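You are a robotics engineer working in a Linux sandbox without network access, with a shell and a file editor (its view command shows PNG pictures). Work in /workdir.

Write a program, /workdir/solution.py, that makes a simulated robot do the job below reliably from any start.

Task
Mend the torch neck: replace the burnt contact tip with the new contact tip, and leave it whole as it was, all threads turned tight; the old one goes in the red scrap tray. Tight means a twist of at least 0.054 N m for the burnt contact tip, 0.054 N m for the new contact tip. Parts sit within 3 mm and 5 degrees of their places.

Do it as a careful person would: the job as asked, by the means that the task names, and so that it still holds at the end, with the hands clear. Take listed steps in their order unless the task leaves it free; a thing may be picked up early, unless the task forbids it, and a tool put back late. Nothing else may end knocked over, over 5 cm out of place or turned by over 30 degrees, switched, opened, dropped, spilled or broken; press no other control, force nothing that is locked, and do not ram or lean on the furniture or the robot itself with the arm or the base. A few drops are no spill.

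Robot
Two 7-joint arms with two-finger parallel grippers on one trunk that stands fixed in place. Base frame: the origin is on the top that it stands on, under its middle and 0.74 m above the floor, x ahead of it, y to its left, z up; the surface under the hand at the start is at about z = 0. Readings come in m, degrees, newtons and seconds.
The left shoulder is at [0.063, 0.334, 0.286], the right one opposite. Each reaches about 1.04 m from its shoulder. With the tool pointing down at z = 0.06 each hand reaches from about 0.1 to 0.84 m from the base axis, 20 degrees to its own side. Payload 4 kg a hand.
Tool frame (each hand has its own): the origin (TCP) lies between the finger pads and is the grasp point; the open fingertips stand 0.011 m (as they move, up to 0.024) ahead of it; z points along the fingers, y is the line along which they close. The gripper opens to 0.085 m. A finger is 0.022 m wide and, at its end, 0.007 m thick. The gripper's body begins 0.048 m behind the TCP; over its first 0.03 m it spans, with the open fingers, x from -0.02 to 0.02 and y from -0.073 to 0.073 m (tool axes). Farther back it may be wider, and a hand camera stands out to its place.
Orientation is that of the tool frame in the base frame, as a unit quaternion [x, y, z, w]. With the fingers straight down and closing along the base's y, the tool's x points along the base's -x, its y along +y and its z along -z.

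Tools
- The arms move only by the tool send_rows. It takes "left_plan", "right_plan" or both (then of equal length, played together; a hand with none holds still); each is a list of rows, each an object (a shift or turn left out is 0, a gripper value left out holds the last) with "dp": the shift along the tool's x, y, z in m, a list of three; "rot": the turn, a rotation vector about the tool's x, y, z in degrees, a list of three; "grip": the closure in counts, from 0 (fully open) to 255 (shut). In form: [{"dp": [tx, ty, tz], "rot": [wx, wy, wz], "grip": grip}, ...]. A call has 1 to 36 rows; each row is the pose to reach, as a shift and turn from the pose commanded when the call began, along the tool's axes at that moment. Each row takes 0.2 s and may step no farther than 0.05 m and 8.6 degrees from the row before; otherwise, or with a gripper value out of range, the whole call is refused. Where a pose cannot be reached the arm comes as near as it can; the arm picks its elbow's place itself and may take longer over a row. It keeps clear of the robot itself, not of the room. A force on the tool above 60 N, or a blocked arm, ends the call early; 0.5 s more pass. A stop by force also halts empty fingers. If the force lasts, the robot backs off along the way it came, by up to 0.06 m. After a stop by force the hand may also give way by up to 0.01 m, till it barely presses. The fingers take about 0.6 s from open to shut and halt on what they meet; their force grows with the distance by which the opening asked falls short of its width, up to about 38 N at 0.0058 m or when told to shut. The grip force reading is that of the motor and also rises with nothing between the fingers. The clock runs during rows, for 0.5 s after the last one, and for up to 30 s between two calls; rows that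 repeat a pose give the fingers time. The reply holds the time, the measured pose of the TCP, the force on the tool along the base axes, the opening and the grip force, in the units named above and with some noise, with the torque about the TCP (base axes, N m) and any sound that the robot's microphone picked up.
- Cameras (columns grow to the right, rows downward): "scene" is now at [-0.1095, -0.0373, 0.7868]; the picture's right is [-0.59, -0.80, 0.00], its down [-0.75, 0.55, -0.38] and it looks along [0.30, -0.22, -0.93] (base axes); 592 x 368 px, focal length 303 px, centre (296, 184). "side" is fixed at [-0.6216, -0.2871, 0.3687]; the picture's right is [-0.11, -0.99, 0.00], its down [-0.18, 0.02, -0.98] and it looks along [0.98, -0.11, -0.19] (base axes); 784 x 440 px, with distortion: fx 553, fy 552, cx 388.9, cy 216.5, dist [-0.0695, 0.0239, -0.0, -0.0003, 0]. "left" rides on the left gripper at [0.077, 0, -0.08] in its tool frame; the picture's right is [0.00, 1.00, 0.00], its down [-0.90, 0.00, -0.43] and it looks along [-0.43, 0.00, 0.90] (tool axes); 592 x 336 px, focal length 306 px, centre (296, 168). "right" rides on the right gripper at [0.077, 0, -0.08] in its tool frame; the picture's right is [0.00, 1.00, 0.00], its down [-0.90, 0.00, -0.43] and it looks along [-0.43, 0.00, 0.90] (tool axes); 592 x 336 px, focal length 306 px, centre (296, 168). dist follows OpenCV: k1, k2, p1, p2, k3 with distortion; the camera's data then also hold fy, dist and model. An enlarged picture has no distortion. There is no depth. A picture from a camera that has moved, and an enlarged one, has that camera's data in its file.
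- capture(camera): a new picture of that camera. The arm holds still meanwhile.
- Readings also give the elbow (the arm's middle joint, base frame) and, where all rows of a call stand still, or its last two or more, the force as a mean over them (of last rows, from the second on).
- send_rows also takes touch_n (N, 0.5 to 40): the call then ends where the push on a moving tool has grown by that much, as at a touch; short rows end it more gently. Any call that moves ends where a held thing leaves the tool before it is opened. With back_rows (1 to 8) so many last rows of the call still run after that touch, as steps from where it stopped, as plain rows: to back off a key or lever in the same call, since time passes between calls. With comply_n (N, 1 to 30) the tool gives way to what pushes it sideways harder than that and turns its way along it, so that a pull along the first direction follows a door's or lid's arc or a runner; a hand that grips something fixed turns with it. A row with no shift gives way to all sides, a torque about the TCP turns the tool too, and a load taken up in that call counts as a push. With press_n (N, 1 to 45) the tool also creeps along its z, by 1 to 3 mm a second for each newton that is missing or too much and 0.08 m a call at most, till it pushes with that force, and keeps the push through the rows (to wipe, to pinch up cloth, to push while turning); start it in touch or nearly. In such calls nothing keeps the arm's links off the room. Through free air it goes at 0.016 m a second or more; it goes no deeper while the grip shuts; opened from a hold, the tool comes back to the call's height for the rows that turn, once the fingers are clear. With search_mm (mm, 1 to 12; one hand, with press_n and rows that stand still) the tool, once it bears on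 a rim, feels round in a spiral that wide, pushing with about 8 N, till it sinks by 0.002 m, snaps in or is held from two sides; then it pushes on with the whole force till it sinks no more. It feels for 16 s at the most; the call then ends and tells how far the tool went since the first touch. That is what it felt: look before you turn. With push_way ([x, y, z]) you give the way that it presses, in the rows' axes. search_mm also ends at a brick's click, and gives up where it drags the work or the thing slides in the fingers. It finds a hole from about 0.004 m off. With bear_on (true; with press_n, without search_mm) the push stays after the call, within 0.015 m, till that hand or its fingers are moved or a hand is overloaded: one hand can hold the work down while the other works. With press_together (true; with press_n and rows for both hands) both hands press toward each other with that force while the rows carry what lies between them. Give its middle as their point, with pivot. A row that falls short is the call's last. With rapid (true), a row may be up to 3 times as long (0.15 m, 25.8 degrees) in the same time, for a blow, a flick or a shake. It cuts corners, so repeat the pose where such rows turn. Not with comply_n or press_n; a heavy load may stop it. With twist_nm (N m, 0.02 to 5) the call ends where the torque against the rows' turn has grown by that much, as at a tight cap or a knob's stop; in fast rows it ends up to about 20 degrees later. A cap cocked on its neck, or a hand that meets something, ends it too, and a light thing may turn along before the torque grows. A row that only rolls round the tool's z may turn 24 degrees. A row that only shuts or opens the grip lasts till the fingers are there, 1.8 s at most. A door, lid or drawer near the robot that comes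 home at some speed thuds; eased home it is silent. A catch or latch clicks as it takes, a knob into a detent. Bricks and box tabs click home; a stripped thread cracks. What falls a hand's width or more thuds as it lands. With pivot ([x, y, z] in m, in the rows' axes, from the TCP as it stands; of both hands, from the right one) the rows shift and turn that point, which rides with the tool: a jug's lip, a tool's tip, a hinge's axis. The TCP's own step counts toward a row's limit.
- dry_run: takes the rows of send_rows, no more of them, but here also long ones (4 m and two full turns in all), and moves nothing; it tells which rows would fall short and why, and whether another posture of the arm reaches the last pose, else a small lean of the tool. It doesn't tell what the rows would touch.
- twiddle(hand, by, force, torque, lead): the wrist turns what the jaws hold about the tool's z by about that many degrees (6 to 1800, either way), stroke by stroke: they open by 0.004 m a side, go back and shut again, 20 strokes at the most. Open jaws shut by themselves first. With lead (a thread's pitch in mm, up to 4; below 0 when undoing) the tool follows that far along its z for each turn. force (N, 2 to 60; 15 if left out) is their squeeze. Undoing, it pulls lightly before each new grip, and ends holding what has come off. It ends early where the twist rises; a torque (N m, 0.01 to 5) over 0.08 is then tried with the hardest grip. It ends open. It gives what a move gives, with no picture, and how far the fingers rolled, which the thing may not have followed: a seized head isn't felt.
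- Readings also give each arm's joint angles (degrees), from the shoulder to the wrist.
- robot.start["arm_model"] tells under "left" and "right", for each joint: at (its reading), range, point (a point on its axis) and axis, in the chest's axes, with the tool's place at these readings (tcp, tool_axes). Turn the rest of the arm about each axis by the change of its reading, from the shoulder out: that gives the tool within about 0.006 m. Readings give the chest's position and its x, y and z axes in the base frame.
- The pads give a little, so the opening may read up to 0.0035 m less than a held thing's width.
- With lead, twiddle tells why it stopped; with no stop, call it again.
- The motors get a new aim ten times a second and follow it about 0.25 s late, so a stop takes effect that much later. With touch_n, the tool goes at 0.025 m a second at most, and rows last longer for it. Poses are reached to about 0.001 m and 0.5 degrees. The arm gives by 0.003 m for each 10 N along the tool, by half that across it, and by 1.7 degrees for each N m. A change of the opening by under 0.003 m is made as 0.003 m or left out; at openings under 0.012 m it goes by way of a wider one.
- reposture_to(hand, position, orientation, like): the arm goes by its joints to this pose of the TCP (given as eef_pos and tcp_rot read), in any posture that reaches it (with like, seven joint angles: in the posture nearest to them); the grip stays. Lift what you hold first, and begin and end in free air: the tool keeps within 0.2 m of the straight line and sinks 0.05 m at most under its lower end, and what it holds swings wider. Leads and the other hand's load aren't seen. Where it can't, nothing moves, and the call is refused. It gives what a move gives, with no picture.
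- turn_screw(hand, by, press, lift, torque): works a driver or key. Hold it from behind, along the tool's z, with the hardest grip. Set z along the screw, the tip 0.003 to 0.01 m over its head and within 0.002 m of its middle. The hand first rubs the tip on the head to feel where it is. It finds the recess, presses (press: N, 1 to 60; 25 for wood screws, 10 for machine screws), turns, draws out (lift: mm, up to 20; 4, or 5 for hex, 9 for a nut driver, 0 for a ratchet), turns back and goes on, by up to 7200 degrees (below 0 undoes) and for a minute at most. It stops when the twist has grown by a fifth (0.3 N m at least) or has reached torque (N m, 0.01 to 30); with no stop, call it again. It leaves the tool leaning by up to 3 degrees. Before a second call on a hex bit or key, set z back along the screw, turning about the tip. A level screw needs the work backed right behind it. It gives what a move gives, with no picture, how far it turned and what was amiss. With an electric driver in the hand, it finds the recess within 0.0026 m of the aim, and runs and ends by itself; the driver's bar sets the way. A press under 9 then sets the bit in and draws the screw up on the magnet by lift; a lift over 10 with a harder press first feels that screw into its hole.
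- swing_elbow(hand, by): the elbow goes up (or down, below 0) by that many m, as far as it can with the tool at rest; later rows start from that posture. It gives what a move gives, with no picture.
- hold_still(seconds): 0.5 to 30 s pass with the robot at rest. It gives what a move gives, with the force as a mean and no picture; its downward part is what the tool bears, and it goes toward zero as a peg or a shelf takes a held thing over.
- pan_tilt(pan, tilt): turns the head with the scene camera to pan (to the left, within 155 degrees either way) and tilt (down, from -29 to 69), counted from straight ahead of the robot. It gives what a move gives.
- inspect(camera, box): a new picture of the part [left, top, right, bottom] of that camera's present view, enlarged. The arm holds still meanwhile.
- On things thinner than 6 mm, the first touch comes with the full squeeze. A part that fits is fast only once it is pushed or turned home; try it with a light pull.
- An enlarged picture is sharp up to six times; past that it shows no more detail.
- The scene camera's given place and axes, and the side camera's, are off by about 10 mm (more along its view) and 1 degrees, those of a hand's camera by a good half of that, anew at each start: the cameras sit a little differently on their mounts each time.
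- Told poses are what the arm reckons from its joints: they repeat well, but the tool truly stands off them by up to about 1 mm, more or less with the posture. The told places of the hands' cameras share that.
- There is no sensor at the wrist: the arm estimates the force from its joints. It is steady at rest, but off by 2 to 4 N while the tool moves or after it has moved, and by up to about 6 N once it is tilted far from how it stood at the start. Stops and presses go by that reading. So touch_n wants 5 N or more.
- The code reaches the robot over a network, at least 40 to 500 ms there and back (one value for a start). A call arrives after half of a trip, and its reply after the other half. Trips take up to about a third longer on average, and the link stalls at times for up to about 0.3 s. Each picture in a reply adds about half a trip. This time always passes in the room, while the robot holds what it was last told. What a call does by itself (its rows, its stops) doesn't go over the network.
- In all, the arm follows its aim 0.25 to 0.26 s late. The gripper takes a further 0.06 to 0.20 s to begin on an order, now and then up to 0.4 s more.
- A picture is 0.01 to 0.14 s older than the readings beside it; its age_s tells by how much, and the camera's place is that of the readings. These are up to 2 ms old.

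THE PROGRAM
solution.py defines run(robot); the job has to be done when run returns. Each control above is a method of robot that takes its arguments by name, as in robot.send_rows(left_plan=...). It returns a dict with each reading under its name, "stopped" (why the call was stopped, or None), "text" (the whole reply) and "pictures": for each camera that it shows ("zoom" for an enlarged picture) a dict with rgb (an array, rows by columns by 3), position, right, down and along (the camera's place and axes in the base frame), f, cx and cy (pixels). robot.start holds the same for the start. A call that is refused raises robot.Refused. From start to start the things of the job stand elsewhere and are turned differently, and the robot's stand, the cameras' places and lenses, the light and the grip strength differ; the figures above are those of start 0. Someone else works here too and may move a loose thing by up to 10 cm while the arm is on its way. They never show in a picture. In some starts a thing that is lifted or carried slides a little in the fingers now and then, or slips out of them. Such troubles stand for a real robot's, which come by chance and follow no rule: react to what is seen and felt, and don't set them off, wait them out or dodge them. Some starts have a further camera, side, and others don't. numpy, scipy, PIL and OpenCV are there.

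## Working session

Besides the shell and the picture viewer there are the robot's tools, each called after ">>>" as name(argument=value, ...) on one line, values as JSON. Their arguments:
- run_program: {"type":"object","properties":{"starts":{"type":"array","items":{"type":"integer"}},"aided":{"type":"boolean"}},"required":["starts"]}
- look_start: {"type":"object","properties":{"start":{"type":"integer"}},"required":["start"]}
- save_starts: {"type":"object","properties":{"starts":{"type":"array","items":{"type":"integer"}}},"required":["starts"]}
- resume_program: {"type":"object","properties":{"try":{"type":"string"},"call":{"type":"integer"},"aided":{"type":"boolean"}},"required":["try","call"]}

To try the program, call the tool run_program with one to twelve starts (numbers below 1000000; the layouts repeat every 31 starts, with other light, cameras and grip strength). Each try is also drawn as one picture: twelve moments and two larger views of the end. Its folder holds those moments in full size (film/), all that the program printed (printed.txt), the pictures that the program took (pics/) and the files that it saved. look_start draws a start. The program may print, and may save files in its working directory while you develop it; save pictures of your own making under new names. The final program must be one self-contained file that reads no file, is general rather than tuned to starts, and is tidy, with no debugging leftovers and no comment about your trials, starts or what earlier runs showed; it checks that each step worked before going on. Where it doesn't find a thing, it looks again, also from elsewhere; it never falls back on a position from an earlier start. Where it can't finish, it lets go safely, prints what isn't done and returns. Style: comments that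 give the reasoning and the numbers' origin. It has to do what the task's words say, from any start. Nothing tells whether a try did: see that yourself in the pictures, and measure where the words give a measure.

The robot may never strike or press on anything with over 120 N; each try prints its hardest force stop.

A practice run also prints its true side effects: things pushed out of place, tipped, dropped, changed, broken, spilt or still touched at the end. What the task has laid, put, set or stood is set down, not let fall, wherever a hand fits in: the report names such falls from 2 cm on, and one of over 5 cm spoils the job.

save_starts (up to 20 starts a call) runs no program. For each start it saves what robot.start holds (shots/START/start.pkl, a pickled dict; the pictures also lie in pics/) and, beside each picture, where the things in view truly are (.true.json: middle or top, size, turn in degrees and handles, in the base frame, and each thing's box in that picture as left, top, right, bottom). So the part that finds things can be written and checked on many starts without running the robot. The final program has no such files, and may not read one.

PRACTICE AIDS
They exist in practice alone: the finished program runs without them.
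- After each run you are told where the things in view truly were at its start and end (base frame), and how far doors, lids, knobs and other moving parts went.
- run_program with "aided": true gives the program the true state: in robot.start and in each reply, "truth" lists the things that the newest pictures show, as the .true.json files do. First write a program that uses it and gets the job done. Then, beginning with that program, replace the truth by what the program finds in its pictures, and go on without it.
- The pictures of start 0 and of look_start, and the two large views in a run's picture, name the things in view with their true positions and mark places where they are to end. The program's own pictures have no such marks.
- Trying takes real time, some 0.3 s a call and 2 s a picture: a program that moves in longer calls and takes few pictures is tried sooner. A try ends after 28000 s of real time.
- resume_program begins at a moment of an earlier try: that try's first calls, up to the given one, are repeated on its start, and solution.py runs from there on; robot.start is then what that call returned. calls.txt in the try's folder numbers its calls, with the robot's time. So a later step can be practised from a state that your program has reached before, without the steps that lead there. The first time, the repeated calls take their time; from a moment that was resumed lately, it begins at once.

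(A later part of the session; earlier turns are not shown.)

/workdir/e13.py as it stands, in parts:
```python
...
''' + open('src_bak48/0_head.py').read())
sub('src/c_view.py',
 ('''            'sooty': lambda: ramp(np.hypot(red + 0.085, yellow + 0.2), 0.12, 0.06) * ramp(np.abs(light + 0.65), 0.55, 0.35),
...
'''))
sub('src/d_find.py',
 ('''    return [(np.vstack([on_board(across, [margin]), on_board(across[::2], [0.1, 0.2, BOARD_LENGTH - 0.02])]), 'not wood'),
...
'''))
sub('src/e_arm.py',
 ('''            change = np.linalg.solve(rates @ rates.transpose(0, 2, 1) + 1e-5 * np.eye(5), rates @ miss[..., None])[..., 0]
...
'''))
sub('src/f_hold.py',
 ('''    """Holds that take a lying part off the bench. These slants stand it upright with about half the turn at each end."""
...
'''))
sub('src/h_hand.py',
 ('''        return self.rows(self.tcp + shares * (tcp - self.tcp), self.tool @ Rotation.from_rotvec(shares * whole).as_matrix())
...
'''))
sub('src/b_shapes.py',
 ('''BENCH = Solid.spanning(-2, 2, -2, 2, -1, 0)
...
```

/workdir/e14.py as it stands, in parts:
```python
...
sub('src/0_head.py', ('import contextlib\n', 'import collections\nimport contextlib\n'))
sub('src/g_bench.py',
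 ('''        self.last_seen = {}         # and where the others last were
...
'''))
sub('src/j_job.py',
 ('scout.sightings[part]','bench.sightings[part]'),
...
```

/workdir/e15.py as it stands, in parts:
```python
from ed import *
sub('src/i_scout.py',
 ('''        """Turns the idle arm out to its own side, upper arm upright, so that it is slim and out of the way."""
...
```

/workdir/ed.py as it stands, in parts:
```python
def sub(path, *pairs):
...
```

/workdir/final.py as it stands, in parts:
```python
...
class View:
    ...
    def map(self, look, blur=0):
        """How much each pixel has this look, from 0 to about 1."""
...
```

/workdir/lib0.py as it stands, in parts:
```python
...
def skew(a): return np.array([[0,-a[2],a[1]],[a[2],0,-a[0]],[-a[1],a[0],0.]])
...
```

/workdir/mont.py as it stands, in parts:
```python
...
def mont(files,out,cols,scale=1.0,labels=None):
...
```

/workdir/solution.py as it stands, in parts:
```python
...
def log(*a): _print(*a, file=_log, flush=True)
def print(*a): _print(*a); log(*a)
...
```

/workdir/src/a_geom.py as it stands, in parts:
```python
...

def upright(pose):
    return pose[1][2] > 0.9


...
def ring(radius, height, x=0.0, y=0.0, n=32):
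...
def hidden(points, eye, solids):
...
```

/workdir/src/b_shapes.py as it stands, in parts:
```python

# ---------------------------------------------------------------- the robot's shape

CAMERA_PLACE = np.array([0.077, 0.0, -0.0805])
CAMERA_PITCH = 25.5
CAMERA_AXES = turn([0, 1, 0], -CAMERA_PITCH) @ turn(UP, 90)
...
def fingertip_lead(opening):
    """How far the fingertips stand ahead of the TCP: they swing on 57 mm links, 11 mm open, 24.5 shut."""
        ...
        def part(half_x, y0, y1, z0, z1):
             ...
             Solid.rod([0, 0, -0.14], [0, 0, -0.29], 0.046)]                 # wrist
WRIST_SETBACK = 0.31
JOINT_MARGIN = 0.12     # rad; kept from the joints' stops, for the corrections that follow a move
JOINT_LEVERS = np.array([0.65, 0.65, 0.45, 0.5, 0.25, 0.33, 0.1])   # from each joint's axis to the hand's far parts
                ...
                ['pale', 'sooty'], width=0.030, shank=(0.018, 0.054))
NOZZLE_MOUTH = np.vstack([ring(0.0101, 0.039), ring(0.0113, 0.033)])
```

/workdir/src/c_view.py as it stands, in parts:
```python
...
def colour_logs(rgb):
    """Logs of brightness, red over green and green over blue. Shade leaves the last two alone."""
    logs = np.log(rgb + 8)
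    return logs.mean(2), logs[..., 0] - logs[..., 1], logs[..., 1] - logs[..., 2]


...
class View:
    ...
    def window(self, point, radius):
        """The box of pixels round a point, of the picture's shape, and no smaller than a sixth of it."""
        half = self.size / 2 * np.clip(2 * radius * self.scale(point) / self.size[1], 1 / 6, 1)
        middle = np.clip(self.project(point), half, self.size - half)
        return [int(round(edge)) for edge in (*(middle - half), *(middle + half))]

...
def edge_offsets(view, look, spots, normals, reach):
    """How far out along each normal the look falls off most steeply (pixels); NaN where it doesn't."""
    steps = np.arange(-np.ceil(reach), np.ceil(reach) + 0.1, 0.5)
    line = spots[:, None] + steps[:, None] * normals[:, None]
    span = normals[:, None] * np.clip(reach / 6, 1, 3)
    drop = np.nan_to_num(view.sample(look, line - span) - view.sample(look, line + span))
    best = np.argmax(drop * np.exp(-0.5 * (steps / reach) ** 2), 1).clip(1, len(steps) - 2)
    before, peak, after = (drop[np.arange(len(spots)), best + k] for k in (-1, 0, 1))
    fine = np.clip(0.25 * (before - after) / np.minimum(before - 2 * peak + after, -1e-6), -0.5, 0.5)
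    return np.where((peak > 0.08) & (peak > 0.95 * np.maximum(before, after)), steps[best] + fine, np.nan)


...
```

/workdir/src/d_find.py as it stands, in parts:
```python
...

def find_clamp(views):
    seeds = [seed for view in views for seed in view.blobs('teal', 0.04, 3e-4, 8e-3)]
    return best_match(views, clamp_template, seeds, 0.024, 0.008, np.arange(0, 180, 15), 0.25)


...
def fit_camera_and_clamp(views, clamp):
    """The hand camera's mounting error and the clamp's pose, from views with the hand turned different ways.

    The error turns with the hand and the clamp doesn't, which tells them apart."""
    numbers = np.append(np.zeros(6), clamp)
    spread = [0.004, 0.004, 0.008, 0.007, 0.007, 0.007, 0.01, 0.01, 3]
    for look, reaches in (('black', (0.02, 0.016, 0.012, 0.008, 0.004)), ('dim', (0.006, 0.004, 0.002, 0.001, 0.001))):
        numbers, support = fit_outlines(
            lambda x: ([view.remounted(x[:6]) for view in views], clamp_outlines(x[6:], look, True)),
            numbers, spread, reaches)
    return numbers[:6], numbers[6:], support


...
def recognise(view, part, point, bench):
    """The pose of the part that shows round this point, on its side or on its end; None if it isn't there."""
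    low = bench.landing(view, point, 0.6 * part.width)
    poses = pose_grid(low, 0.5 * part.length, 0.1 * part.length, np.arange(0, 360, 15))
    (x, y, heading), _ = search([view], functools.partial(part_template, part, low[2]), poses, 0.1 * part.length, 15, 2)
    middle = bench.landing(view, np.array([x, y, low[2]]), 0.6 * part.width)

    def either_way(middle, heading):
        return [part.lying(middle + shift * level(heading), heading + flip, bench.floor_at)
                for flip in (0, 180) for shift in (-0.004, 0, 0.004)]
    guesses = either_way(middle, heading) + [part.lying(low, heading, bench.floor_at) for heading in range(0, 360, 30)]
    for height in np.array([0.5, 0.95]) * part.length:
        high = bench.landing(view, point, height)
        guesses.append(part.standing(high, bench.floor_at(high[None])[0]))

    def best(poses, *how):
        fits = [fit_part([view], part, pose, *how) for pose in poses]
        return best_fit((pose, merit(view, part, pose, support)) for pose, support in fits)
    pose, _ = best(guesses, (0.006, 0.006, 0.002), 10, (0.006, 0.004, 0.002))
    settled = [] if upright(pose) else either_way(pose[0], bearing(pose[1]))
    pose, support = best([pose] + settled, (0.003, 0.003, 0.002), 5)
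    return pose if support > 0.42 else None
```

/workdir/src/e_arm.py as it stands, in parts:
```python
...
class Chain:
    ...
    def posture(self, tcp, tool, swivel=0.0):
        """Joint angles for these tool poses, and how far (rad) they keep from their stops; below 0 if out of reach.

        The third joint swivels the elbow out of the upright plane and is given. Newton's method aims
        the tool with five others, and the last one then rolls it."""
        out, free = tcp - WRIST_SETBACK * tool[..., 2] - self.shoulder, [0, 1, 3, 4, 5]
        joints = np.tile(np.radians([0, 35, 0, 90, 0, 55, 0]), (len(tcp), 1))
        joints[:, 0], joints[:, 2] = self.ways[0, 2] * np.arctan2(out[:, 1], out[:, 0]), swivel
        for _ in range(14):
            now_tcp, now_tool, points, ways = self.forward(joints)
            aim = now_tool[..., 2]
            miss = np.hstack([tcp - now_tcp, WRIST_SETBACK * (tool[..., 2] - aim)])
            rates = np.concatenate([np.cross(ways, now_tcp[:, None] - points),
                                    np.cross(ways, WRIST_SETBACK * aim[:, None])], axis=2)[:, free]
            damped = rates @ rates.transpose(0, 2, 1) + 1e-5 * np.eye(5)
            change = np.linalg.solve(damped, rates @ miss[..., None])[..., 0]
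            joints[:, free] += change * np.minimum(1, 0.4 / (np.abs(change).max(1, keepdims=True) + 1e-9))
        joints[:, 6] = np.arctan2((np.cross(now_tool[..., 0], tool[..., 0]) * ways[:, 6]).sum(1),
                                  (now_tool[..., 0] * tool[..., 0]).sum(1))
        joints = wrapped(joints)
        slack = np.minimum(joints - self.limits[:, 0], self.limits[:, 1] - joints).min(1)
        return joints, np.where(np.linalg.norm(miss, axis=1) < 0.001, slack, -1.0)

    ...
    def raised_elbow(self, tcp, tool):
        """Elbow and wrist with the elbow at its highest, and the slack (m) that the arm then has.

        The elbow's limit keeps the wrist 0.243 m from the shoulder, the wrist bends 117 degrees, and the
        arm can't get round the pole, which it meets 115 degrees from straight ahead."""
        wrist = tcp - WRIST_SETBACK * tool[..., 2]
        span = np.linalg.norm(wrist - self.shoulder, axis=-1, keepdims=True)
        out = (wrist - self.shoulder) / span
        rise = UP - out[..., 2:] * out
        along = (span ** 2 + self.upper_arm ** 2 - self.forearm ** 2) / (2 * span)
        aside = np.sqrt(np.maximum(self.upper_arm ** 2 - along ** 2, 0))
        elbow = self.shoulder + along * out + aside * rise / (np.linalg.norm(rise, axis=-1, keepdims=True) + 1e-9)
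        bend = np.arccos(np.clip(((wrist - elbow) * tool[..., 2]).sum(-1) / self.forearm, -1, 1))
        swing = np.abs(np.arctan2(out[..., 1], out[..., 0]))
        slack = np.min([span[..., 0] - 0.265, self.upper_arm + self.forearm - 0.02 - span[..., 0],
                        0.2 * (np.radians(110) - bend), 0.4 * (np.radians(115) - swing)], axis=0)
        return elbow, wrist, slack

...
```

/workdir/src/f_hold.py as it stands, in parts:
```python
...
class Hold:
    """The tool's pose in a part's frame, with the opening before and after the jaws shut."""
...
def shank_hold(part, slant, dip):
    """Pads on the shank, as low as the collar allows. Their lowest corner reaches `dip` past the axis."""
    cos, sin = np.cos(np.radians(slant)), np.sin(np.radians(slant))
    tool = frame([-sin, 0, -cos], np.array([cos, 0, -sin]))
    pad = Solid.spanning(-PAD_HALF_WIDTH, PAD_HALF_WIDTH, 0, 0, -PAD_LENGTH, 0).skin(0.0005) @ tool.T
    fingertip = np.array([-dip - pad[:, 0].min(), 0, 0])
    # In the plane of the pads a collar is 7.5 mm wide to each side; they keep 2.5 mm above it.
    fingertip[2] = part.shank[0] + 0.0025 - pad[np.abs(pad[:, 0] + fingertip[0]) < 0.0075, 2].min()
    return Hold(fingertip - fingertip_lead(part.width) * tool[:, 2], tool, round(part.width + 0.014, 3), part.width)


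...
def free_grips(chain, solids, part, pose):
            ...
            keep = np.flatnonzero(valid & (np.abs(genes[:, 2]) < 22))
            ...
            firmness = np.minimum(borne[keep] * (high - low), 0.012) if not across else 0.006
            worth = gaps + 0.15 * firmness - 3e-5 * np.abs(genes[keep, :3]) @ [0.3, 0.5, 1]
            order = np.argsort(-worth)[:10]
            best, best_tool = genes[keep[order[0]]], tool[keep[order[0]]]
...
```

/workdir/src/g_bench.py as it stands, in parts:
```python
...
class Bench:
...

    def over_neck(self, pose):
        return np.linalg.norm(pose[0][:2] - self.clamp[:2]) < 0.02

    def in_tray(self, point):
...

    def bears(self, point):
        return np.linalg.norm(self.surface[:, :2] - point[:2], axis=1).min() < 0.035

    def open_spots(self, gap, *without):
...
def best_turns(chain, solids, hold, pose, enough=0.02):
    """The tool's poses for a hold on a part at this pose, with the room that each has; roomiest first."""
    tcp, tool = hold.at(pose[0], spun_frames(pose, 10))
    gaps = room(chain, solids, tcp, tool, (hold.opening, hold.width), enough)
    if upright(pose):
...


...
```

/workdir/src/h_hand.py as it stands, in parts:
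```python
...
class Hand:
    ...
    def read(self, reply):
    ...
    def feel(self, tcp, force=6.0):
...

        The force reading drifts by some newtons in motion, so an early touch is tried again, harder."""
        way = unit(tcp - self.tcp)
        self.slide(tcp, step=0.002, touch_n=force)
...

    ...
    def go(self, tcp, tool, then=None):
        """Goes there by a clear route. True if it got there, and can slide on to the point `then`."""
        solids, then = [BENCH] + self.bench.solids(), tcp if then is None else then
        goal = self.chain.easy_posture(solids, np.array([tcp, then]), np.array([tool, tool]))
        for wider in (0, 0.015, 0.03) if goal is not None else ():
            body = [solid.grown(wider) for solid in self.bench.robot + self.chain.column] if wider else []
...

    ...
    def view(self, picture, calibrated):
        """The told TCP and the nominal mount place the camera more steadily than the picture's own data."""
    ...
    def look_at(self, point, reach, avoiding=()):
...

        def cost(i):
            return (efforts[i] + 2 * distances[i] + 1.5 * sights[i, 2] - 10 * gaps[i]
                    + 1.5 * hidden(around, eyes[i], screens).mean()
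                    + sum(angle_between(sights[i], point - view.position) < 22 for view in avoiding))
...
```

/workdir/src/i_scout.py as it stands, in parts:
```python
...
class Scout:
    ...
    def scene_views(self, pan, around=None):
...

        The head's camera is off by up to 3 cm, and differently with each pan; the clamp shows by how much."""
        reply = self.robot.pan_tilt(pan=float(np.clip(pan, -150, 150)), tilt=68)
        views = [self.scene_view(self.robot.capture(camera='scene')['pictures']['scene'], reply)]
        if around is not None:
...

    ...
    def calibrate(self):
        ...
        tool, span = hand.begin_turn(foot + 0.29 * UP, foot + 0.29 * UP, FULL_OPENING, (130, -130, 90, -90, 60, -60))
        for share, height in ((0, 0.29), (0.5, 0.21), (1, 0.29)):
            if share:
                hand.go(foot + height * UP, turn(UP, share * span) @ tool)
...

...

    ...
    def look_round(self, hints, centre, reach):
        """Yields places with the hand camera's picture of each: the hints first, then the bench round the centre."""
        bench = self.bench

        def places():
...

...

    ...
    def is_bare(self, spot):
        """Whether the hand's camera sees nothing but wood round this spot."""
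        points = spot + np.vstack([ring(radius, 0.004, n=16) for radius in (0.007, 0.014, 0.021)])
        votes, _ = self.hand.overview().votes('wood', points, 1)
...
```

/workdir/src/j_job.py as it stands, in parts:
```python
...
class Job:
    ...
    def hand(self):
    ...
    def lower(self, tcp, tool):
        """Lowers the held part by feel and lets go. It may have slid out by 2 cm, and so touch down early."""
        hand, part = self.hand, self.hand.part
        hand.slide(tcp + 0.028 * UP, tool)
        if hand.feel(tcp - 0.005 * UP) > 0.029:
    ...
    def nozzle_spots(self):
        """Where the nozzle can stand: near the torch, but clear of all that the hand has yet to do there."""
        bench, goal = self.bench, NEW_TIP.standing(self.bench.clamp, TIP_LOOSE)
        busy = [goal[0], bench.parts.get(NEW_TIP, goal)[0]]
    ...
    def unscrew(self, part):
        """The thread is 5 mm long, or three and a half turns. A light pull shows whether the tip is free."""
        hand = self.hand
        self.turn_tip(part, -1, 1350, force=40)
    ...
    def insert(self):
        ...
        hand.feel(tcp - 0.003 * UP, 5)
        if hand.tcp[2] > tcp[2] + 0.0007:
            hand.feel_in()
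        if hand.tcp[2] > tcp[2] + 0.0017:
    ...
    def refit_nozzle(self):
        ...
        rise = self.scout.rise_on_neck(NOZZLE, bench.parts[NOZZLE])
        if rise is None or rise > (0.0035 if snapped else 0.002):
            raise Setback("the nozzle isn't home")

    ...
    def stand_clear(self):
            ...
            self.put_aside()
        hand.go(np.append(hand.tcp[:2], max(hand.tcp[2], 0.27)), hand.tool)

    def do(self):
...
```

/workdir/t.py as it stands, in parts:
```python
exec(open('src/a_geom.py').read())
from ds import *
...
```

>>> run_program(starts=[191,192,193,194,195,196], aided=true)

```text
start 191: the program ran to its end; ended at 667 s after 303 calls; force stops 0; side effects: none; picture: runs/051_start191/film.png
truly, at the start (base frame, m): new contact tip middle [0.037, -0.08, 0.008], turned 124.0 degrees; torch nozzle middle [0.025, -0.18, 0.103], turned -45.0 degrees; scrap top [0.255, -0.395, 0.004], turned -31.0 degrees; leaflet middle [0.419, -0.125, 0.133], turned -27.0 degrees; red scrap tray middle [0.255, -0.395, 0.013], turned -31.0 degrees
truly, at the end (base frame, m): new contact tip middle [0.025, -0.18, 0.119], turned -60.0 degrees; torch nozzle middle [0.025, -0.18, 0.103], turned 44.0 degrees; scrap top [0.256, -0.396, 0.004], turned -31.0 degrees; red scrap tray middle [0.256, -0.396, 0.013], turned -31.0 degrees; leaflet middle [0.42, -0.124, 0.133], turned -27.0 degrees
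DROP new contact tip [ 0.16  -0.188  0.075]
Setback: the new contact tip slipped out of the fingers
DROP nozzle [ 0.154 -0.151  0.149]
![222] heard: thud, thud
Setback: the nozzle slipped out of the fingers
![249] stopped (left hand): the held thing left the tool; the commanded pose is now the measured one
Setback: the nozzle slipped out of the fingers
![281] the left tool went since the first touch: [-0.0006, 0.0026, -0.022] stopped in row 2 (left hand): it sank and bears again, or is held from two sides; the commanded pose is now the measured one
The torch neck is mended.
END 666.8 s 303 calls 0 refused; cpu 25 | leaf [-5.  1.] -1.2 tray [ 4. -2.] holder [-1. -1.] turn it has come off its th laid neck [-0.   0.9 -0. ] rise new 5.7 turn the twist at the wrist rise new 0.9 rise noz 0.4

start 192: the program ran to its end; ended at 725 s after 285 calls; force stops 0; side effects: none; picture: runs/051_start192/film.png
truly, at the start (base frame, m): new contact tip middle [0.204, -0.048, 0.008], turned -88.0 degrees; torch nozzle middle [0.11, -0.155, 0.103], turned 90.0 degrees; scrap top [0.062, 0.141, 0.004], turned 96.0 degrees
truly, at the end (base frame, m): new contact tip middle [0.11, -0.155, 0.119], turned -82.0 degrees; torch nozzle middle [0.11, -0.155, 0.103], turned 111.0 degrees; clamp bar middle [0.04, -0.61, 0.007], turned 88.0 degrees; star knob middle [0.04, -0.535, 0.016], turned 90.0 degrees; red scrap tray middle [0.069, 0.141, 0.013], turned 96.0 degrees
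![77] stopped (left hand): the held thing left the tool; the commanded pose is now the measured one
Setback: the burnt contact tip slipped out of the fingers
DROP burnt contact tip [ 0.122 -0.116  0.173]
![113] heard: thud
Setback: the burnt contact tip slipped out of the fingers
DROP new contact tip [ 0.214 -0.069  0.054]
Setback: the new contact tip slipped out of the fingers
![187] stopped in row 2 (left hand): the held thing left the tool; the commanded pose is now the measured one
Setback: the new contact tip slipped out of the fingers
DROP nozzle [ 0.113 -0.165  0.212]
Setback: the nozzle slipped out of the fingers
The torch neck is mended.
END 725.0 s 285 calls 0 refused; cpu 23 | leaf [3. 1.] -0.5 tray [-1.  8.] holder [ 1. -1.] turn it has come off its th rise bur 5.6 turn NOSTOP neck [ 0. -0.  0.] rise new 4.7 turn the twist at the wrist rise new 0.4 rise noz 12.0 rise noz 0.5

start 193: the program ran to its end; ended at 750 s after 313 calls; force stops 0; side effects: none; picture: runs/051_start193/film.png
truly, at the start (base frame, m): new contact tip middle [0.18, -0.37, 0.008], turned -117.0 degrees; torch nozzle middle [0.025, -0.18, 0.103], turned -45.0 degrees; scrap top [0.317, -0.41, 0.004], turned -28.0 degrees; leaflet middle [0.346, -0.144, 0.133], turned -49.0 degrees; red scrap tray middle [0.317, -0.41, 0.013], turned -28.0 degrees
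truly, at the end (base frame, m): new contact tip middle [0.025, -0.18, 0.119], turned 45.0 degrees; torch nozzle middle [0.025, -0.18, 0.103], turned -84.0 degrees; leaflet middle [0.346, -0.144, 0.133], turned -49.0 degrees
DROP nozzle [ 0.112 -0.117  0.26 ]
![46] heard: thud
Setback: the nozzle slipped out of the fingers
DROP burnt contact tip [ 0.126 -0.115  0.147]
![84] heard: thud
Setback: the burnt contact tip slipped out of the fingers
DROP new contact tip [ 0.243 -0.289  0.139]
![172] heard: thud
Setback: the new contact tip slipped out of the fingers
The torch neck is mended.
END 749.5 s 313 calls 0 refused; cpu 30 | leaf [-5. -3.] -1.0 tray [ 0. -5.] holder [-1. -1.] turn it has come off its th laid neck [ 0.  -0.1  0. ] rise new 4.9 turn the twist at the wrist rise new 0.5 laid rise noz 0.3

start 194: the program ran to its end; ended at 823 s after 330 calls; force stops 0; side effects: none; picture: runs/051_start194/film.png
truly, at the start (base frame, m): new contact tip middle [0.198, -0.363, 0.008], turned -122.0 degrees; torch nozzle middle [0.025, -0.18, 0.103], turned -45.0 degrees; scrap top [0.264, -0.477, 0.004], turned -37.0 degrees; leaflet middle [0.337, -0.083, 0.133], turned -64.0 degrees; red scrap tray middle [0.264, -0.477, 0.013], turned -37.0 degrees
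truly, at the end (base frame, m): new contact tip middle [0.025, -0.18, 0.119], turned -26.0 degrees; torch nozzle middle [0.025, -0.18, 0.103], turned 111.0 degrees; scrap top [0.264, -0.477, 0.004], turned -37.0 degrees; leaflet middle [0.337, -0.083, 0.133], turned -64.0 degrees; red scrap tray middle [0.264, -0.477, 0.013], turned -37.0 degrees
DROP new contact tip [ 0.176 -0.235  0.053]
Setback: the new contact tip slipped out of the fingers
DROP nozzle [ 0.039 -0.13   0.211]
![229] heard: thud
Setback: the nozzle slipped out of the fingers
The torch neck is mended.
END 822.9 s 330 calls 0 refused; cpu 36 | leaf [-0.  2.] -0.9 tray None holder [-2.  0.] turn it has come off its th neck [ 0.3 -0.4  0. ] rise new 3.8 turn the twist at the wrist rise new 1.2 rise noz -0.6

start 195: the program ran to its end; ended at 842 s after 332 calls; force stops 0; side effects: none; picture: runs/051_start195/film.png
truly, at the start (base frame, m): new contact tip middle [0.209, -0.349, 0.008], turned -127.0 degrees; torch nozzle middle [0.025, -0.18, 0.103], turned -45.0 degrees; burnt contact tip middle [0.025, -0.18, 0.119], turned -45.0 degrees; scrap top [0.277, -0.452, 0.004], turned -65.0 degrees; leaflet middle [0.296, -0.024, 0.133], turned -35.0 degrees; red scrap tray middle [0.277, -0.452, 0.013], turned -65.0 degrees
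truly, at the end (base frame, m): gas diffuser middle [0.025, -0.18, 0.091], turned -45.0 degrees; new contact tip middle [0.025, -0.18, 0.119], turned -132.0 degrees; torch nozzle middle [0.025, -0.18, 0.103], turned -114.0 degrees; burnt contact tip middle [0.278, -0.446, 0.012], turned -144.0 degrees; scrap top [0.282, -0.446, 0.004], turned -65.0 degrees; leaflet middle [0.296, -0.024, 0.133], turned -35.0 degrees

           ~~~~~~~~~~~~^^
Refused: -1 is not a number from 0 to 255

FAULT elf.robot.send_rows(left_plan=[{'grip': 255}]))
    ~~~~~~~~~~~~~~~~~~~~^^^^^^^^^^^^^^^^^^^^^^^^^^^^^^^^^^^^^^^^^^^^^^^^^^^^^^^^^^^^^^^^^^^
  File "solution.py", line 2134, in call
    try: r = getattr(s.robot, name)(**kw)
             ~~~~~~~~~~~~~~~~~~~~~~^^^^^^
           ~~~~~~~~~~~~^^
Refused: -1 is not a number from 0 to 255

FAULT elf.robot.send_rows(left_plan=[{'grip': 255}]))
    ~~~~~~~~~~~~~~~~~~~~^^^^^^^^^^^^^^^^^^^^^^^^^^^^^^^^^^^^^^^^^^^^^^^^^^^^^^^^^^^^^^^^^^^
  File "solution.py", line 2134, in call
    try: r = getattr(s.robot, name)(**kw)
             ~~~~~~~~~~~~~~~~~~~~~~^^^^^^
           ~~~~~~~~~~~~^^
Refused: -1 is not a number from 0 to 255

FAULT elf.robot.send_rows(left_plan=[{'grip': 255}]))
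    ~~~~~~~~~~~~~~~~~~~~^^^^^^^^^^^^^^^^^^^^^^^^^^^^^^^^^^^^^^^^^^^^^^^^^^^^^^^^^^^^^^^^^^^
  File "solution.py", line 2134, in call
    try: r = getattr(s.robot, name)(**kw)
             ~~~~~~~~~~~~~~~~~~~~~~^^^^^^
           ~~~~~~~~~~~~^^
Refused: -1 is not a number from 0 to 255

FAULT elf.robot.send_rows(left_plan=[{'grip': 255}]))
    ~~~~~~~~~~~~~~~~~~~~^^^^^^^^^^^^^^^^^^^^^^^^^^^^^^^^^^^^^^^^^^^^^^^^^^^^^^^^^^^^^^^^^^^
  File "solution.py", line 2134, in call
    try: r = getattr(s.robot, name)(**kw)
             ~~~~~~~~~~~~~~~~~~~~~~^^^^^^
           ~~~~~~~~~~~~^^
Refused: -1 is not a number from 0 to 255

Setback: -1 is not a number from 0 to 255
The torch neck is mended.
END 841.8 s 331 calls 1 refused; cpu 37 | leaf [ 7. -7.] -1.0 tray [ -0. -12.] holder None turn it has come off its th laid neck [ 0.1 -0.9  0. ] rise new 3.5 turn the twist at the wrist rise new 0.6 laid rise noz -1.1

start 196: the program ran to its end; ended at 672 s after 287 calls; force stops 0; side effects: none; picture: runs/051_start196/film.png
truly, at the start (base frame, m): new contact tip middle [0.198, 0.055, 0.008], turned 43.0 degrees; torch nozzle middle [0.16, -0.105, 0.103], turned 90.0 degrees; scrap top [0.158, 0.216, 0.004], turned 85.0 degrees; red scrap tray middle [0.158, 0.216, 0.013], turned 85.0 degrees
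truly, at the end (base frame, m): new contact tip middle [0.16, -0.105, 0.119], turned 43.0 degrees; torch nozzle middle [0.16, -0.105, 0.103], turned 35.0 degrees; scrap top [0.158, 0.216, 0.004], turned 85.0 degrees; clamp bar middle [0.09, -0.56, 0.007], turned 88.0 degrees; leaflet middle [-0.239, -0.855, 0.133], turned 90.0 degrees; red scrap tray middle [0.158, 0.216, 0.013], turned 85.0 degrees
DROP burnt contact tip [0.158 0.128 0.103]
Setback: the burnt contact tip slipped out of the fingers
DROP nozzle [ 0.061 -0.122  0.09 ]
Setback: the nozzle slipped out of the fingers
The torch neck is mended.
END 672.4 s 287 calls 0 refused; cpu 30 | leaf [ 55. 997.] 6.2 tray [-3.  4.] holder [-0. -1.] turn it has come off its th laid neck [-0. -0.  0.] rise new 5.2 turn the twist at the wrist rise new 1.0 laid rise noz -0.1
```

```bash
cd /workdir; cat > e16.py <<'E'
from ed import *
sub('src/a_geom.py',
 ('''def upright(pose):
    return''','''def upright(pose):
    """Whether a part with this pose (middle, axis) is within 26 degrees of standing on its lower end."""
    return'''))
sub('src/b_shapes.py',
 ('''# ---------------------------------------------------------------- the robot's shape
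''','''# ---------------------------------------------------------------- the robot's shape
# The opening, the pads' width and the camera's mount are from the robot's description; the other sizes were
# measured in pictures of it, and rounded up.
'''),
 ('''WRIST_SETBACK = 0.31
''','''WRIST_SETBACK = 0.31    # from the TCP back to where the wrist bends
'''),
 ('''NOZZLE_MOUTH = np.vstack([ring(0.0101, 0.039), ring(0.0113, 0.033)])
''','''NOZZLE_MOUTH = np.vstack([ring(0.0101, 0.039), ring(0.0113, 0.033)])    # the sooty top 6 mm of its cone
'''))
sub('src/c_view.py',
 ('''    logs = np.log(rgb + 8)
''','''    logs = np.log(rgb + 8)      # the offset keeps the grain of dark pixels from counting as colour
'''),
 ('''        """The box of pixels round a point, of the picture's shape, and no smaller than a sixth of it."""
''','''        """The box of pixels round a point, of the picture's shape. Enlarging past six times shows no more."""
'''),
 ('''    """How far out along each normal the look falls off most steeply (pixels); NaN where it doesn't."""
''','''    """How far out along each normal the look falls off most steeply (pixels); NaN where it doesn't.

    A fall of under 0.08 may be the wood's grain. A parabola through the peak gives the fraction of a pixel."""
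'''))
sub('src/d_find.py',
 ('''def find_clamp(views):
''','''# The seeds' limits bracket the true areas: 25 cm2 for the teal block, 108 for the tray and 0.9 for the holder's hole.
# The least scores let a thing pass that is half hidden. The holder has the least colour, so it needs the most.

def find_clamp(views):
'''),
 ('''    spread = [0.004, 0.004, 0.008, 0.007, 0.007, 0.007, 0.01, 0.01, 3]
''','''    # A hand camera sits about 5 mm and half a degree off its given place, and more along its view.
    spread = [0.004, 0.004, 0.008, 0.007, 0.007, 0.007, 0.01, 0.01, 3]
'''),
 ('''    """The pose of the part that shows round this point, on its side or on its end; None if it isn't there."""
''','''    """The pose of the part that shows round this point, on its side or on its end; None if it isn't there.

    Its colour gives a first guess, and outlines are fitted from that and from all headings. Shade and
    neighbours may take away half of a true outline, hence the low bar for the support."""
'''))
sub('src/e_arm.py',
 ('''        joints = np.tile(np.radians([0, 35, 0, 90, 0, 55, 0]), (len(tcp), 1))
''','''        joints = np.tile(np.radians([0, 35, 0, 90, 0, 55, 0]), (len(tcp), 1))     # elbow up, tool straight down
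'''),
 ('''        The elbow's limit keeps the wrist 0.243 m from the shoulder, the wrist bends 117 degrees, and the
        arm can't get round the pole, which it meets 115 degrees from straight ahead."""
''','''        The elbow's limit keeps the wrist 0.243 m from the shoulder, the wrist bends 117 degrees, and the
        arm can't get round the pole, which it meets 115 degrees from straight ahead. Margins are kept from these."""
'''))
sub('src/f_hold.py',
 ('''    return Hold(fingertip - fingertip_lead(part.width) * tool[:, 2], tool, round(part.width + 0.014, 3), part.width)
''','''    opening = round(part.width + 0.014, 3)      # 7 mm to each side covers any error of aim, and keeps the hand slim
    return Hold(fingertip - fingertip_lead(part.width) * tool[:, 2], tool, opening, part.width)
'''),
 ('''            worth = gaps + 0.15 * firmness - 3e-5 * np.abs(genes[keep, :3]) @ [0.3, 0.5, 1]
''','''            # Room comes first: 1 mm of it is worth 7 mm more of the part between the pads, or 33 degrees of skew.
            worth = gaps + 0.15 * firmness - 3e-5 * np.abs(genes[keep, :3]) @ [0.3, 0.5, 1]
'''))
sub('src/g_bench.py',
 ('''    def over_neck(self, pose):
''','''    def over_neck(self, pose):
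        """The clamp's block keeps the middle of any part that lies on the bench farther off than this."""
'''),
 ('''    def bears(self, point):
''','''    def bears(self, point):
        """Whether the point is over the bench. The mapped surface ends 2 cm short of the edge."""
'''),
 ('''    """The tool's poses for a hold on a part at this pose, with the room that each has; roomiest first."""
''','''    """The tool's poses for a hold on a part at this pose, with the room that each has; roomiest first.
    The turns to either side count a little too, since the pose may yet be corrected."""
'''))
sub('src/h_hand.py',
 ('''        The force reading drifts by some newtons in motion, so an early touch is tried again, harder."""
''','''        The force reading drifts by 2 to 4 N in motion, so an early touch is tried again, harder."""
'''),
 ('''        """Goes there by a clear route. True if it got there, and can slide on to the point `then`."""
''','''        """Goes there by a clear route. True if it got there, and can slide on to the point `then`.

        Where the robot refuses a leg, the next route keeps wider of its body."""
'''),
 ('''        def cost(i):
            return''','''        def cost(i):
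            """In metres of the hand's travel: near, steep, roomy, unscreened and fresh views are worth a detour."""
            return'''))
sub('src/i_scout.py',
 ('''        reply = self.robot.pan_tilt(pan=float(np.clip(pan, -150, 150)), tilt=68)
''','''        reply = self.robot.pan_tilt(pan=float(np.clip(pan, -150, 150)), tilt=68)    # the head's stops are at 155 and 69
'''),
 ('''        for share, height in ((0, 0.29), (0.5, 0.21), (1, 0.29)):
''','''        # Two heights tell the camera's error along its view. At the lower, the fingertips clear the nozzle by 5 cm.
        for share, height in ((0, 0.29), (0.5, 0.21), (1, 0.29)):
'''),
 ('''        """Yields places with the hand camera's picture of each: the hints first, then the bench round the centre."""
''','''        """Yields places with the hand camera's picture of each: the hints first, then the bench round the centre.
        That begins 12 cm out, just past where someone may have moved a thing."""
'''),
 ('''        """Whether the hand's camera sees nothing but wood round this spot."""
''','''        """Whether the hand's camera sees nothing but wood round this spot. Shadows' edges spoil a few points."""
'''))
sub('src/j_job.py',
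 ('''        """Lowers the held part by feel and lets go. It may have slid out by 2 cm, and so touch down early."""
''','''        """Lowers the held part by feel and lets go. It may have slid out by 2 cm, and so touch down early.
        The hand then backs off far enough to clear its top."""
'''),
 ('''        """Where the nozzle can stand: near the torch, but clear of all that the hand has yet to do there."""
''','''        """Where the nozzle can stand: near the torch and not behind the leaflet, but 11 cm (the hand's half width
        with its camera) from all that the hand has yet to do there."""
'''),
 ('''        """The thread is 5 mm long, or three and a half turns. A light pull shows whether the tip is free."""
''','''        """The thread is 5 mm long, or 1200 degrees, and a burnt tip wants the hardest squeeze to come loose.
        A light pull shows whether it is free."""
'''),
 ('''        if hand.tcp[2] > tcp[2] + 0.0007:
''','''        # Heights repeat to about 0.7 mm; more than half the rim's 3 mm means that it still stands on the rim.
        if hand.tcp[2] > tcp[2] + 0.0007:
'''),
 ('''        if rise is None or rise > (0.0035 if snapped else 0.002):
''','''        # It may be 3 mm off its seat. Its snap vouches for it where the measure is in doubt.
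        if rise is None or rise > (0.0035 if snapped else 0.002):
'''),
 ('''        hand.go(np.append(hand.tcp[:2], max(hand.tcp[2], 0.27)), hand.tool)
''','''        hand.go(np.append(hand.tcp[:2], max(hand.tcp[2], 0.27)), hand.tool)     # fingertips 10 cm over the nozzle
'''))
E
python3 e16.py; sh mk.sh final; awk 'length > 120 {print FILENAME":"FNR": "length}' src/*.py; grep -n -i "trial\|start [0-9]\|layout\|earlier run\|debug\|open(" solution.py | head; wc -l solution.py; python3 - <<'E'
import ast
def strip(src):
    t=ast.parse(src)
    for n in ast.walk(t):
        if isinstance(n,(ast.FunctionDef,ast.ClassDef,ast.Module)) and ast.get_docstring(n): n.body=n.body[1:] or [ast.Pass()]
    return ast.unparse(t)
import glob,difflib
a=strip(''.join(open(f).read() for f in sorted(glob.glob('src_bak48/*.py')))); b=strip(open('solution.py').read())
print(sum(l[0] in '+-' for l in difflib.unified_diff(a.split('\n'),b.split('\n'),n=0,lineterm='')),'code lines differ from the pre-tidy version')
E
```

```text
2142 solution.py
86 code lines differ from the pre-tidy version
```

>>> run_program(starts=[200,201,202,203,204,205,206,207,208,209,210,211], aided=false)

```text
start 200: the program ran to its end; ended at 796 s after 281 calls; force stops 0; side effects: none; picture: runs/052_start200/film.png
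truly, at the start (base frame, m): new contact tip middle [0.052, -0.108, 0.008], turned -165.0 degrees; torch nozzle middle [0.025, -0.18, 0.103], turned -45.0 degrees; scrap top [0.181, -0.388, 0.004], turned -53.0 degrees; leaflet middle [0.278, -0.175, 0.133], turned -43.0 degrees; red scrap tray middle [0.181, -0.388, 0.013], turned -53.0 degrees
truly, at the end (base frame, m): new contact tip middle [0.025, -0.18, 0.119], turned 139.0 degrees; torch nozzle middle [0.025, -0.18, 0.103], turned -44.0 degrees; scrap top [0.181, -0.389, 0.004], turned -53.0 degrees; leaflet middle [0.278, -0.175, 0.133], turned -43.0 degrees; red scrap tray middle [0.181, -0.389, 0.013], turned -53.0 degrees
The torch neck is mended.

start 201: the program ran to its end; ended at 612 s after 225 calls; force stops 0; side effects: none; picture: runs/052_start201/film.png
truly, at the start (base frame, m): new contact tip middle [0.063, -0.107, 0.008], turned -127.0 degrees; torch nozzle middle [0.025, -0.18, 0.103], turned -45.0 degrees; scrap top [0.241, -0.402, 0.004], turned -67.0 degrees; leaflet middle [0.287, -0.179, 0.133], turned -46.0 degrees; red scrap tray middle [0.241, -0.402, 0.013], turned -67.0 degrees
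truly, at the end (base frame, m): new contact tip middle [0.025, -0.18, 0.119], turned -85.0 degrees; torch nozzle middle [0.025, -0.18, 0.103], turned -44.0 degrees; leaflet middle [0.287, -0.179, 0.133], turned -46.0 degrees; red scrap tray middle [0.241, -0.402, 0.013], turned -67.0 degrees
The torch neck is mended.

start 202: the program ran to its end; ended at 606 s after 228 calls; force stops 0; side effects: none; picture: runs/052_start202/film.png
truly, at the start (base frame, m): new contact tip middle [0.064, -0.204, 0.018], turned 17.0 degrees; torch nozzle middle [0.025, -0.18, 0.103], turned -45.0 degrees; scrap top [0.172, -0.429, 0.004], turned -54.0 degrees; leaflet middle [0.35, -0.121, 0.133], turned -59.0 degrees
truly, at the end (base frame, m): gas diffuser middle [0.025, -0.18, 0.091], turned -45.0 degrees; new contact tip middle [0.025, -0.18, 0.119], turned -9.0 degrees; torch nozzle middle [0.025, -0.18, 0.103], turned -46.0 degrees; scrap top [0.172, -0.429, 0.004], turned -54.0 degrees; leaflet middle [0.35, -0.121, 0.133], turned -59.0 degrees; red scrap tray middle [0.172, -0.429, 0.013], turned -54.0 degrees
The torch neck is mended.

start 203: the program ran to its end; ended at 543 s after 224 calls; force stops 0; side effects: none; picture: runs/052_start203/film.png
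truly, at the start (base frame, m): new contact tip middle [0.022, -0.088, 0.008], turned -34.0 degrees; torch nozzle middle [0.025, -0.18, 0.103], turned -45.0 degrees; scrap top [0.267, -0.413, 0.004], turned -35.0 degrees; leaflet middle [0.298, -0.111, 0.133], turned -42.0 degrees; red scrap tray middle [0.267, -0.413, 0.013], turned -35.0 degrees
truly, at the end (base frame, m): new contact tip middle [0.025, -0.18, 0.119], turned 50.0 degrees; torch nozzle middle [0.025, -0.18, 0.103], turned -45.0 degrees; scrap top [0.267, -0.414, 0.004], turned -35.0 degrees; leaflet middle [0.298, -0.111, 0.133], turned -42.0 degrees; red scrap tray middle [0.267, -0.414, 0.013], turned -35.0 degrees
The torch neck is mended.

start 204: the program ran to its end; ended at 577 s after 210 calls; force stops 0; side effects: none; picture: runs/052_start204/film.png
truly, at the start (base frame, m): new contact tip middle [0.084, 0.073, 0.008], turned -78.0 degrees; torch nozzle middle [0.11, -0.155, 0.103], turned 90.0 degrees; scrap top [0.014, 0.203, 0.004], turned 80.0 degrees
truly, at the end (base frame, m): gas diffuser middle [0.11, -0.155, 0.091], turned 90.0 degrees; new contact tip middle [0.11, -0.155, 0.119], turned 11.0 degrees; torch nozzle middle [0.11, -0.155, 0.103], turned 85.0 degrees; scrap top [0.014, 0.203, 0.004], turned 80.0 degrees; clamp bar middle [0.04, -0.61, 0.007], turned 88.0 degrees; star knob middle [0.04, -0.535, 0.016], turned 90.0 degrees; leaflet middle [-0.218, 0.001, 0.133], turned 78.0 degrees
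The torch neck is mended.

start 205: the program ran to its end; ended at 561 s after 220 calls; force stops 0; side effects: none; picture: runs/052_start205/film.png
truly, at the start (base frame, m): new contact tip middle [0.179, -0.357, 0.008], turned -125.0 degrees; torch nozzle middle [0.025, -0.18, 0.103], turned -45.0 degrees; scrap top [0.291, -0.457, 0.004], turned -19.0 degrees; leaflet middle [0.361, -0.147, 0.133], turned -61.0 degrees; red scrap tray middle [0.291, -0.457, 0.013], turned -19.0 degrees
truly, at the end (base frame, m): new contact tip middle [0.025, -0.18, 0.119], turned -9.0 degrees; torch nozzle middle [0.025, -0.18, 0.103], turned -45.0 degrees; burnt contact tip middle [0.292, -0.44, 0.012], turned 177.0 degrees; scrap top [0.291, -0.457, 0.004], turned -19.0 degrees; leaflet middle [0.361, -0.147, 0.133], turned -61.0 degrees; red scrap tray middle [0.291, -0.457, 0.013], turned -19.0 degrees
The torch neck is mended.

start 206: the program ran to its end; ended at 635 s after 226 calls; force stops 0; side effects: none; picture: runs/052_start206/film.png
truly, at the start (base frame, m): new contact tip middle [0.059, -0.223, 0.017], turned -58.0 degrees; torch nozzle middle [0.025, -0.18, 0.103], turned -45.0 degrees; scrap top [0.227, -0.389, 0.004], turned -64.0 degrees; leaflet middle [0.386, -0.068, 0.133], turned -24.0 degrees; red scrap tray middle [0.227, -0.389, 0.013], turned -64.0 degrees
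truly, at the end (base frame, m): new contact tip middle [0.025, -0.18, 0.119], turned 11.0 degrees; torch nozzle middle [0.025, -0.18, 0.103], turned -45.0 degrees; burnt contact tip middle [0.232, -0.368, 0.012], turned -177.0 degrees; scrap top [0.227, -0.39, 0.004], turned -64.0 degrees; red scrap tray middle [0.227, -0.39, 0.013], turned -64.0 degrees; leaflet middle [0.386, -0.068, 0.133], turned -24.0 degrees
The torch neck is mended.

start 207: the program ran to its end; ended at 622 s after 260 calls; force stops 0; side effects: none; picture: runs/052_start207/film.png
truly, at the start (base frame, m): new contact tip middle [0.099, -0.264, 0.008], turned -120.0 degrees; torch nozzle middle [0.025, -0.18, 0.103], turned -45.0 degrees; scrap top [0.256, -0.426, 0.004], turned -35.0 degrees; leaflet middle [0.419, -0.147, 0.133], turned -64.0 degrees; red scrap tray middle [0.256, -0.426, 0.013], turned -35.0 degrees
truly, at the end (base frame, m): gas diffuser middle [0.025, -0.18, 0.091], turned -45.0 degrees; new contact tip middle [0.025, -0.18, 0.119], turned 33.0 degrees; torch nozzle middle [0.025, -0.18, 0.103], turned -35.0 degrees; burnt contact tip middle [0.258, -0.404, 0.012], turned -173.0 degrees; scrap top [0.256, -0.428, 0.004], turned -35.0 degrees; red scrap tray middle [0.256, -0.428, 0.013], turned -35.0 degrees; leaflet middle [0.419, -0.147, 0.133], turned -64.0 degrees
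Setback: the new contact tip slipped out of the fingers
The torch neck is mended.

start 208: the program ran to its end; ended at 595 s after 224 calls; force stops 0; side effects: none; picture: runs/052_start208/film.png
truly, at the start (base frame, m): new contact tip middle [0.087, -0.097, 0.008], turned -11.0 degrees; torch nozzle middle [0.11, -0.205, 0.103], turned 90.0 degrees; scrap top [0.089, 0.133, 0.004], turned 56.0 degrees
truly, at the end (base frame, m): new contact tip middle [0.11, -0.205, 0.119], turned 22.0 degrees; torch nozzle middle [0.11, -0.205, 0.103], turned 90.0 degrees; burnt contact tip middle [0.063, 0.119, 0.012], turned 1.0 degrees; scrap top [0.089, 0.133, 0.004], turned 56.0 degrees; clamp bar middle [0.04, -0.66, 0.007], turned 88.0 degrees; star knob middle [0.04, -0.585, 0.016], turned 90.0 degrees; red scrap tray middle [0.089, 0.133, 0.013], turned 56.0 degrees; leaflet middle [-0.225, 0.027, 0.133], turned 76.0 degrees
The torch neck is mended.

start 209: the program ran to its end; ended at 816 s after 328 calls; force stops 0; side effects: none; picture: runs/052_start209/film.png
truly, at the start (base frame, m): new contact tip middle [0.031, -0.105, 0.011], turned 3.0 degrees; torch nozzle middle [0.025, -0.18, 0.103], turned -45.0 degrees; scrap top [0.28, -0.445, 0.004], turned -24.0 degrees; leaflet middle [0.275, -0.028, 0.133], turned -48.0 degrees; red scrap tray middle [0.28, -0.445, 0.013], turned -24.0 degrees
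truly, at the end (base frame, m): gas diffuser middle [0.025, -0.18, 0.091], turned -45.0 degrees; new contact tip middle [0.025, -0.18, 0.119], turned -12.0 degrees; torch nozzle middle [0.025, -0.18, 0.103], turned 171.0 degrees; burnt contact tip middle [0.274, -0.428, 0.012], turned -1.0 degrees; scrap top [0.28, -0.446, 0.004], turned -24.0 degrees; leaflet middle [0.275, -0.028, 0.133], turned -48.0 degrees; red scrap tray middle [0.28, -0.446, 0.013], turned -24.0 degrees
Setback: the new contact tip slipped out of the fingers
Setback: the nozzle slipped out of the fingers
The torch neck is mended.

start 210: the program ran to its end; ended at 539 s after 243 calls; force stops 0; side effects: none; picture: runs/052_start210/film.png
truly, at the start (base frame, m): new contact tip middle [0.097, -0.1, 0.018], turned -157.0 degrees; torch nozzle middle [0.11, -0.055, 0.103], turned 90.0 degrees; scrap top [0.194, 0.092, 0.004], turned 85.0 degrees
truly, at the end (base frame, m): gas diffuser middle [0.11, -0.056, 0.091], turned 90.0 degrees; new contact tip middle [0.11, -0.055, 0.119], turned -6.0 degrees; torch nozzle middle [0.11, -0.055, 0.103], turned 167.0 degrees; burnt contact tip middle [0.18, 0.072, 0.012], turned 141.0 degrees; scrap top [0.194, 0.092, 0.004], turned 85.0 degrees; red scrap tray middle [0.194, 0.092, 0.013], turned 85.0 degrees; clamp bar middle [0.04, -0.51, 0.007], turned 88.0 degrees; leaflet middle [-0.218, 0.035, 0.133], turned 84.0 degrees; star knob middle [0.04, -0.435, 0.016], turned 90.0 degrees; leaflet middle [-0.289, -0.805, 0.133], turned 90.0 degrees; long square tube middle [0.05, -1.01, 0.015], turned 178.0 degrees
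Setback: the nozzle slipped out of the fingers
The torch neck is mended.

start 211: the program ran to its end; ended at 527 s after 218 calls; force stops 0; side effects: none; picture: runs/052_start211/film.png
truly, at the start (base frame, m): new contact tip middle [0.139, -0.137, 0.018], turned -101.0 degrees; torch nozzle middle [0.11, -0.155, 0.103], turned 90.0 degrees; scrap top [0.123, 0.146, 0.004], turned 103.0 degrees
truly, at the end (base frame, m): gas diffuser middle [0.11, -0.155, 0.091], turned 90.0 degrees; new contact tip middle [0.11, -0.155, 0.119], turned 48.0 degrees; torch nozzle middle [0.11, -0.155, 0.103], turned 90.0 degrees; scrap top [0.123, 0.146, 0.004], turned 103.0 degrees; clamp bar middle [0.04, -0.61, 0.007], turned 88.0 degrees; star knob middle [0.04, -0.535, 0.016], turned 90.0 degrees; red scrap tray middle [0.123, 0.146, 0.013], turned 103.0 degrees; leaflet middle [-0.213, 0.051, 0.133], turned 80.0 degrees
The torch neck is mended.
```

```bash
cd /workdir; ls runs/052_start200; grep -n "twiddle" runs/052_start200/calls.txt | tail -4 | cut -c1-400; ls runs/052_start200/pics | head -80 | tr '\n' ' '; cat runs/052_start200/pics/$(ls runs/052_start200/pics | grep left.json | sed -n 3p) | cut -c1-500
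```

```text
calls.txt
film
film.png
pics
printed.txt
solution.py
238:238 674.4 s twiddle
240:240 686.8 s twiddle
242:242 699.3 s twiddle
244:244 719.4 s twiddle
000_left.json 000_left.png 000_right.json 000_right.png 000_scene.json 000_scene.png 000_side.json 000_side.png 004_scene.json 004_scene.png 005_zoom.json 005_zoom.png 007_scene.json 007_scene.png 009_scene.json 009_scene.png 014_left.json 014_left.png 016_zoom.json 016_zoom.png 020_left.json 020_left.png 022_zoom.json 022_zoom.png 026_left.json 026_left.png 028_zoom.json 028_zoom.png 032_left.json 032_left.png 034_zoom.json 034_zoom.png 055_left.json 055_left.png 064_zoom.json 064_zoom.png 114_left.json 114_left.png 125_left.json 125_left.png 131_left.json 131_left.png 133_zoom.json 133_zoom.png 139_zoom.json 139_zoom.png 147_zoom.json 147_zoom.png 158_left.json 158_left.png 167_left.json 167_left.png 169_zoom.json 169_zoom.png 175_zoom.json 175_zoom.png 186_left.json 186_left.png 197_left.json 197_left.png 199_zoom.json 199_zoom.png 206_zoom.json 206_zoom.png 212_zoom.json 212_zoom.png 219_left.json 219_left.png 227_left.json 227_left.png 229_zoom.json 229_zoom.png 234_zoom.json 234_zoom.png 240_zoom.json 240_zoom.png 246_zoom.json 246_zoom.png 249_zoom.json 249_zoom.png {"position": [-0.0514, -0.162, 0.2902], "right": [-0.2597, 0.9657, 0.0022], "down": [0.8709, 0.2333, 0.4328], "along": [0.4174, 0.1143, -0.9015], "f": 306.0, "cx": 296.0, "cy": 168.0, "age_s": 0.04}
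```

```bash
cd /workdir; grep -h "rose to" runs/049_start18*/log.txt | grep -v '^!' | sed -E 's/.*(fingers rolled.*)/\1/' | cut -c1-330 | head -4
```

```text
fingers rolled: 28.0 strokes: 2 stopped: the twist at the wrist rose to the torque asked for
fingers rolled: 11.0 strokes: 2 stopped: the twist at the wrist rose to the torque asked for
fingers rolled: 22.0 strokes: 2 stopped: the twist at the wrist rose to the torque asked for
fingers rolled: 2.0 strokes: 2 stopped: the twist at the wrist rose to the torque asked for
```

```bash
cd /workdir; cat > ver.py <<'E'
import sys,glob,numpy as np,cv2
from mont import mont
ims,labels=[],[]
for D in sorted(glob.glob(f'runs/{sys.argv[1]}_start*')):
    fs=sorted(glob.glob(D+'/pics/*_left.png')); best=None; cands=[]
    for f in fs:
        a=cv2.imread(f)[...,::-1].astype(float)+8
        m=(a[...,0]/a[...,1]>2.1)&(a[...,1]/a[...,2]<1.35)
        n,lab,st,c=cv2.connectedComponentsWithStats(np.uint8(m))
        if n>1:
            i=1+np.argmax(st[1:,4])
            if st[i,4]>7000 and abs(c[i][0]-296)<45 and 60<c[i][1]<200: cands.append((f,c[i]))
    f,c=cands[-1]; a=cv2.imread(f)[...,::-1]
    ims.append(cv2.getRectSubPix(np.ascontiguousarray(a),(240,240),tuple(map(float,c)))); labels.append(D[-3:]+' '+f[-12:-9])
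    for f in sorted(glob.glob(D+'/pics/*_zoom.png'))[-1:]:
        a=cv2.imread(f)[...,::-1]; h,w=a.shape[:2]; ims.append(cv2.resize(np.ascontiguousarray(a[:,(w-h)//2:(w+h)//2]),(240,240))); labels.append(f[-12:-9])
mont(ims,'o.png',6,0.85,labels)
E
python3 ver.py 052
```

```text
(no output)
```

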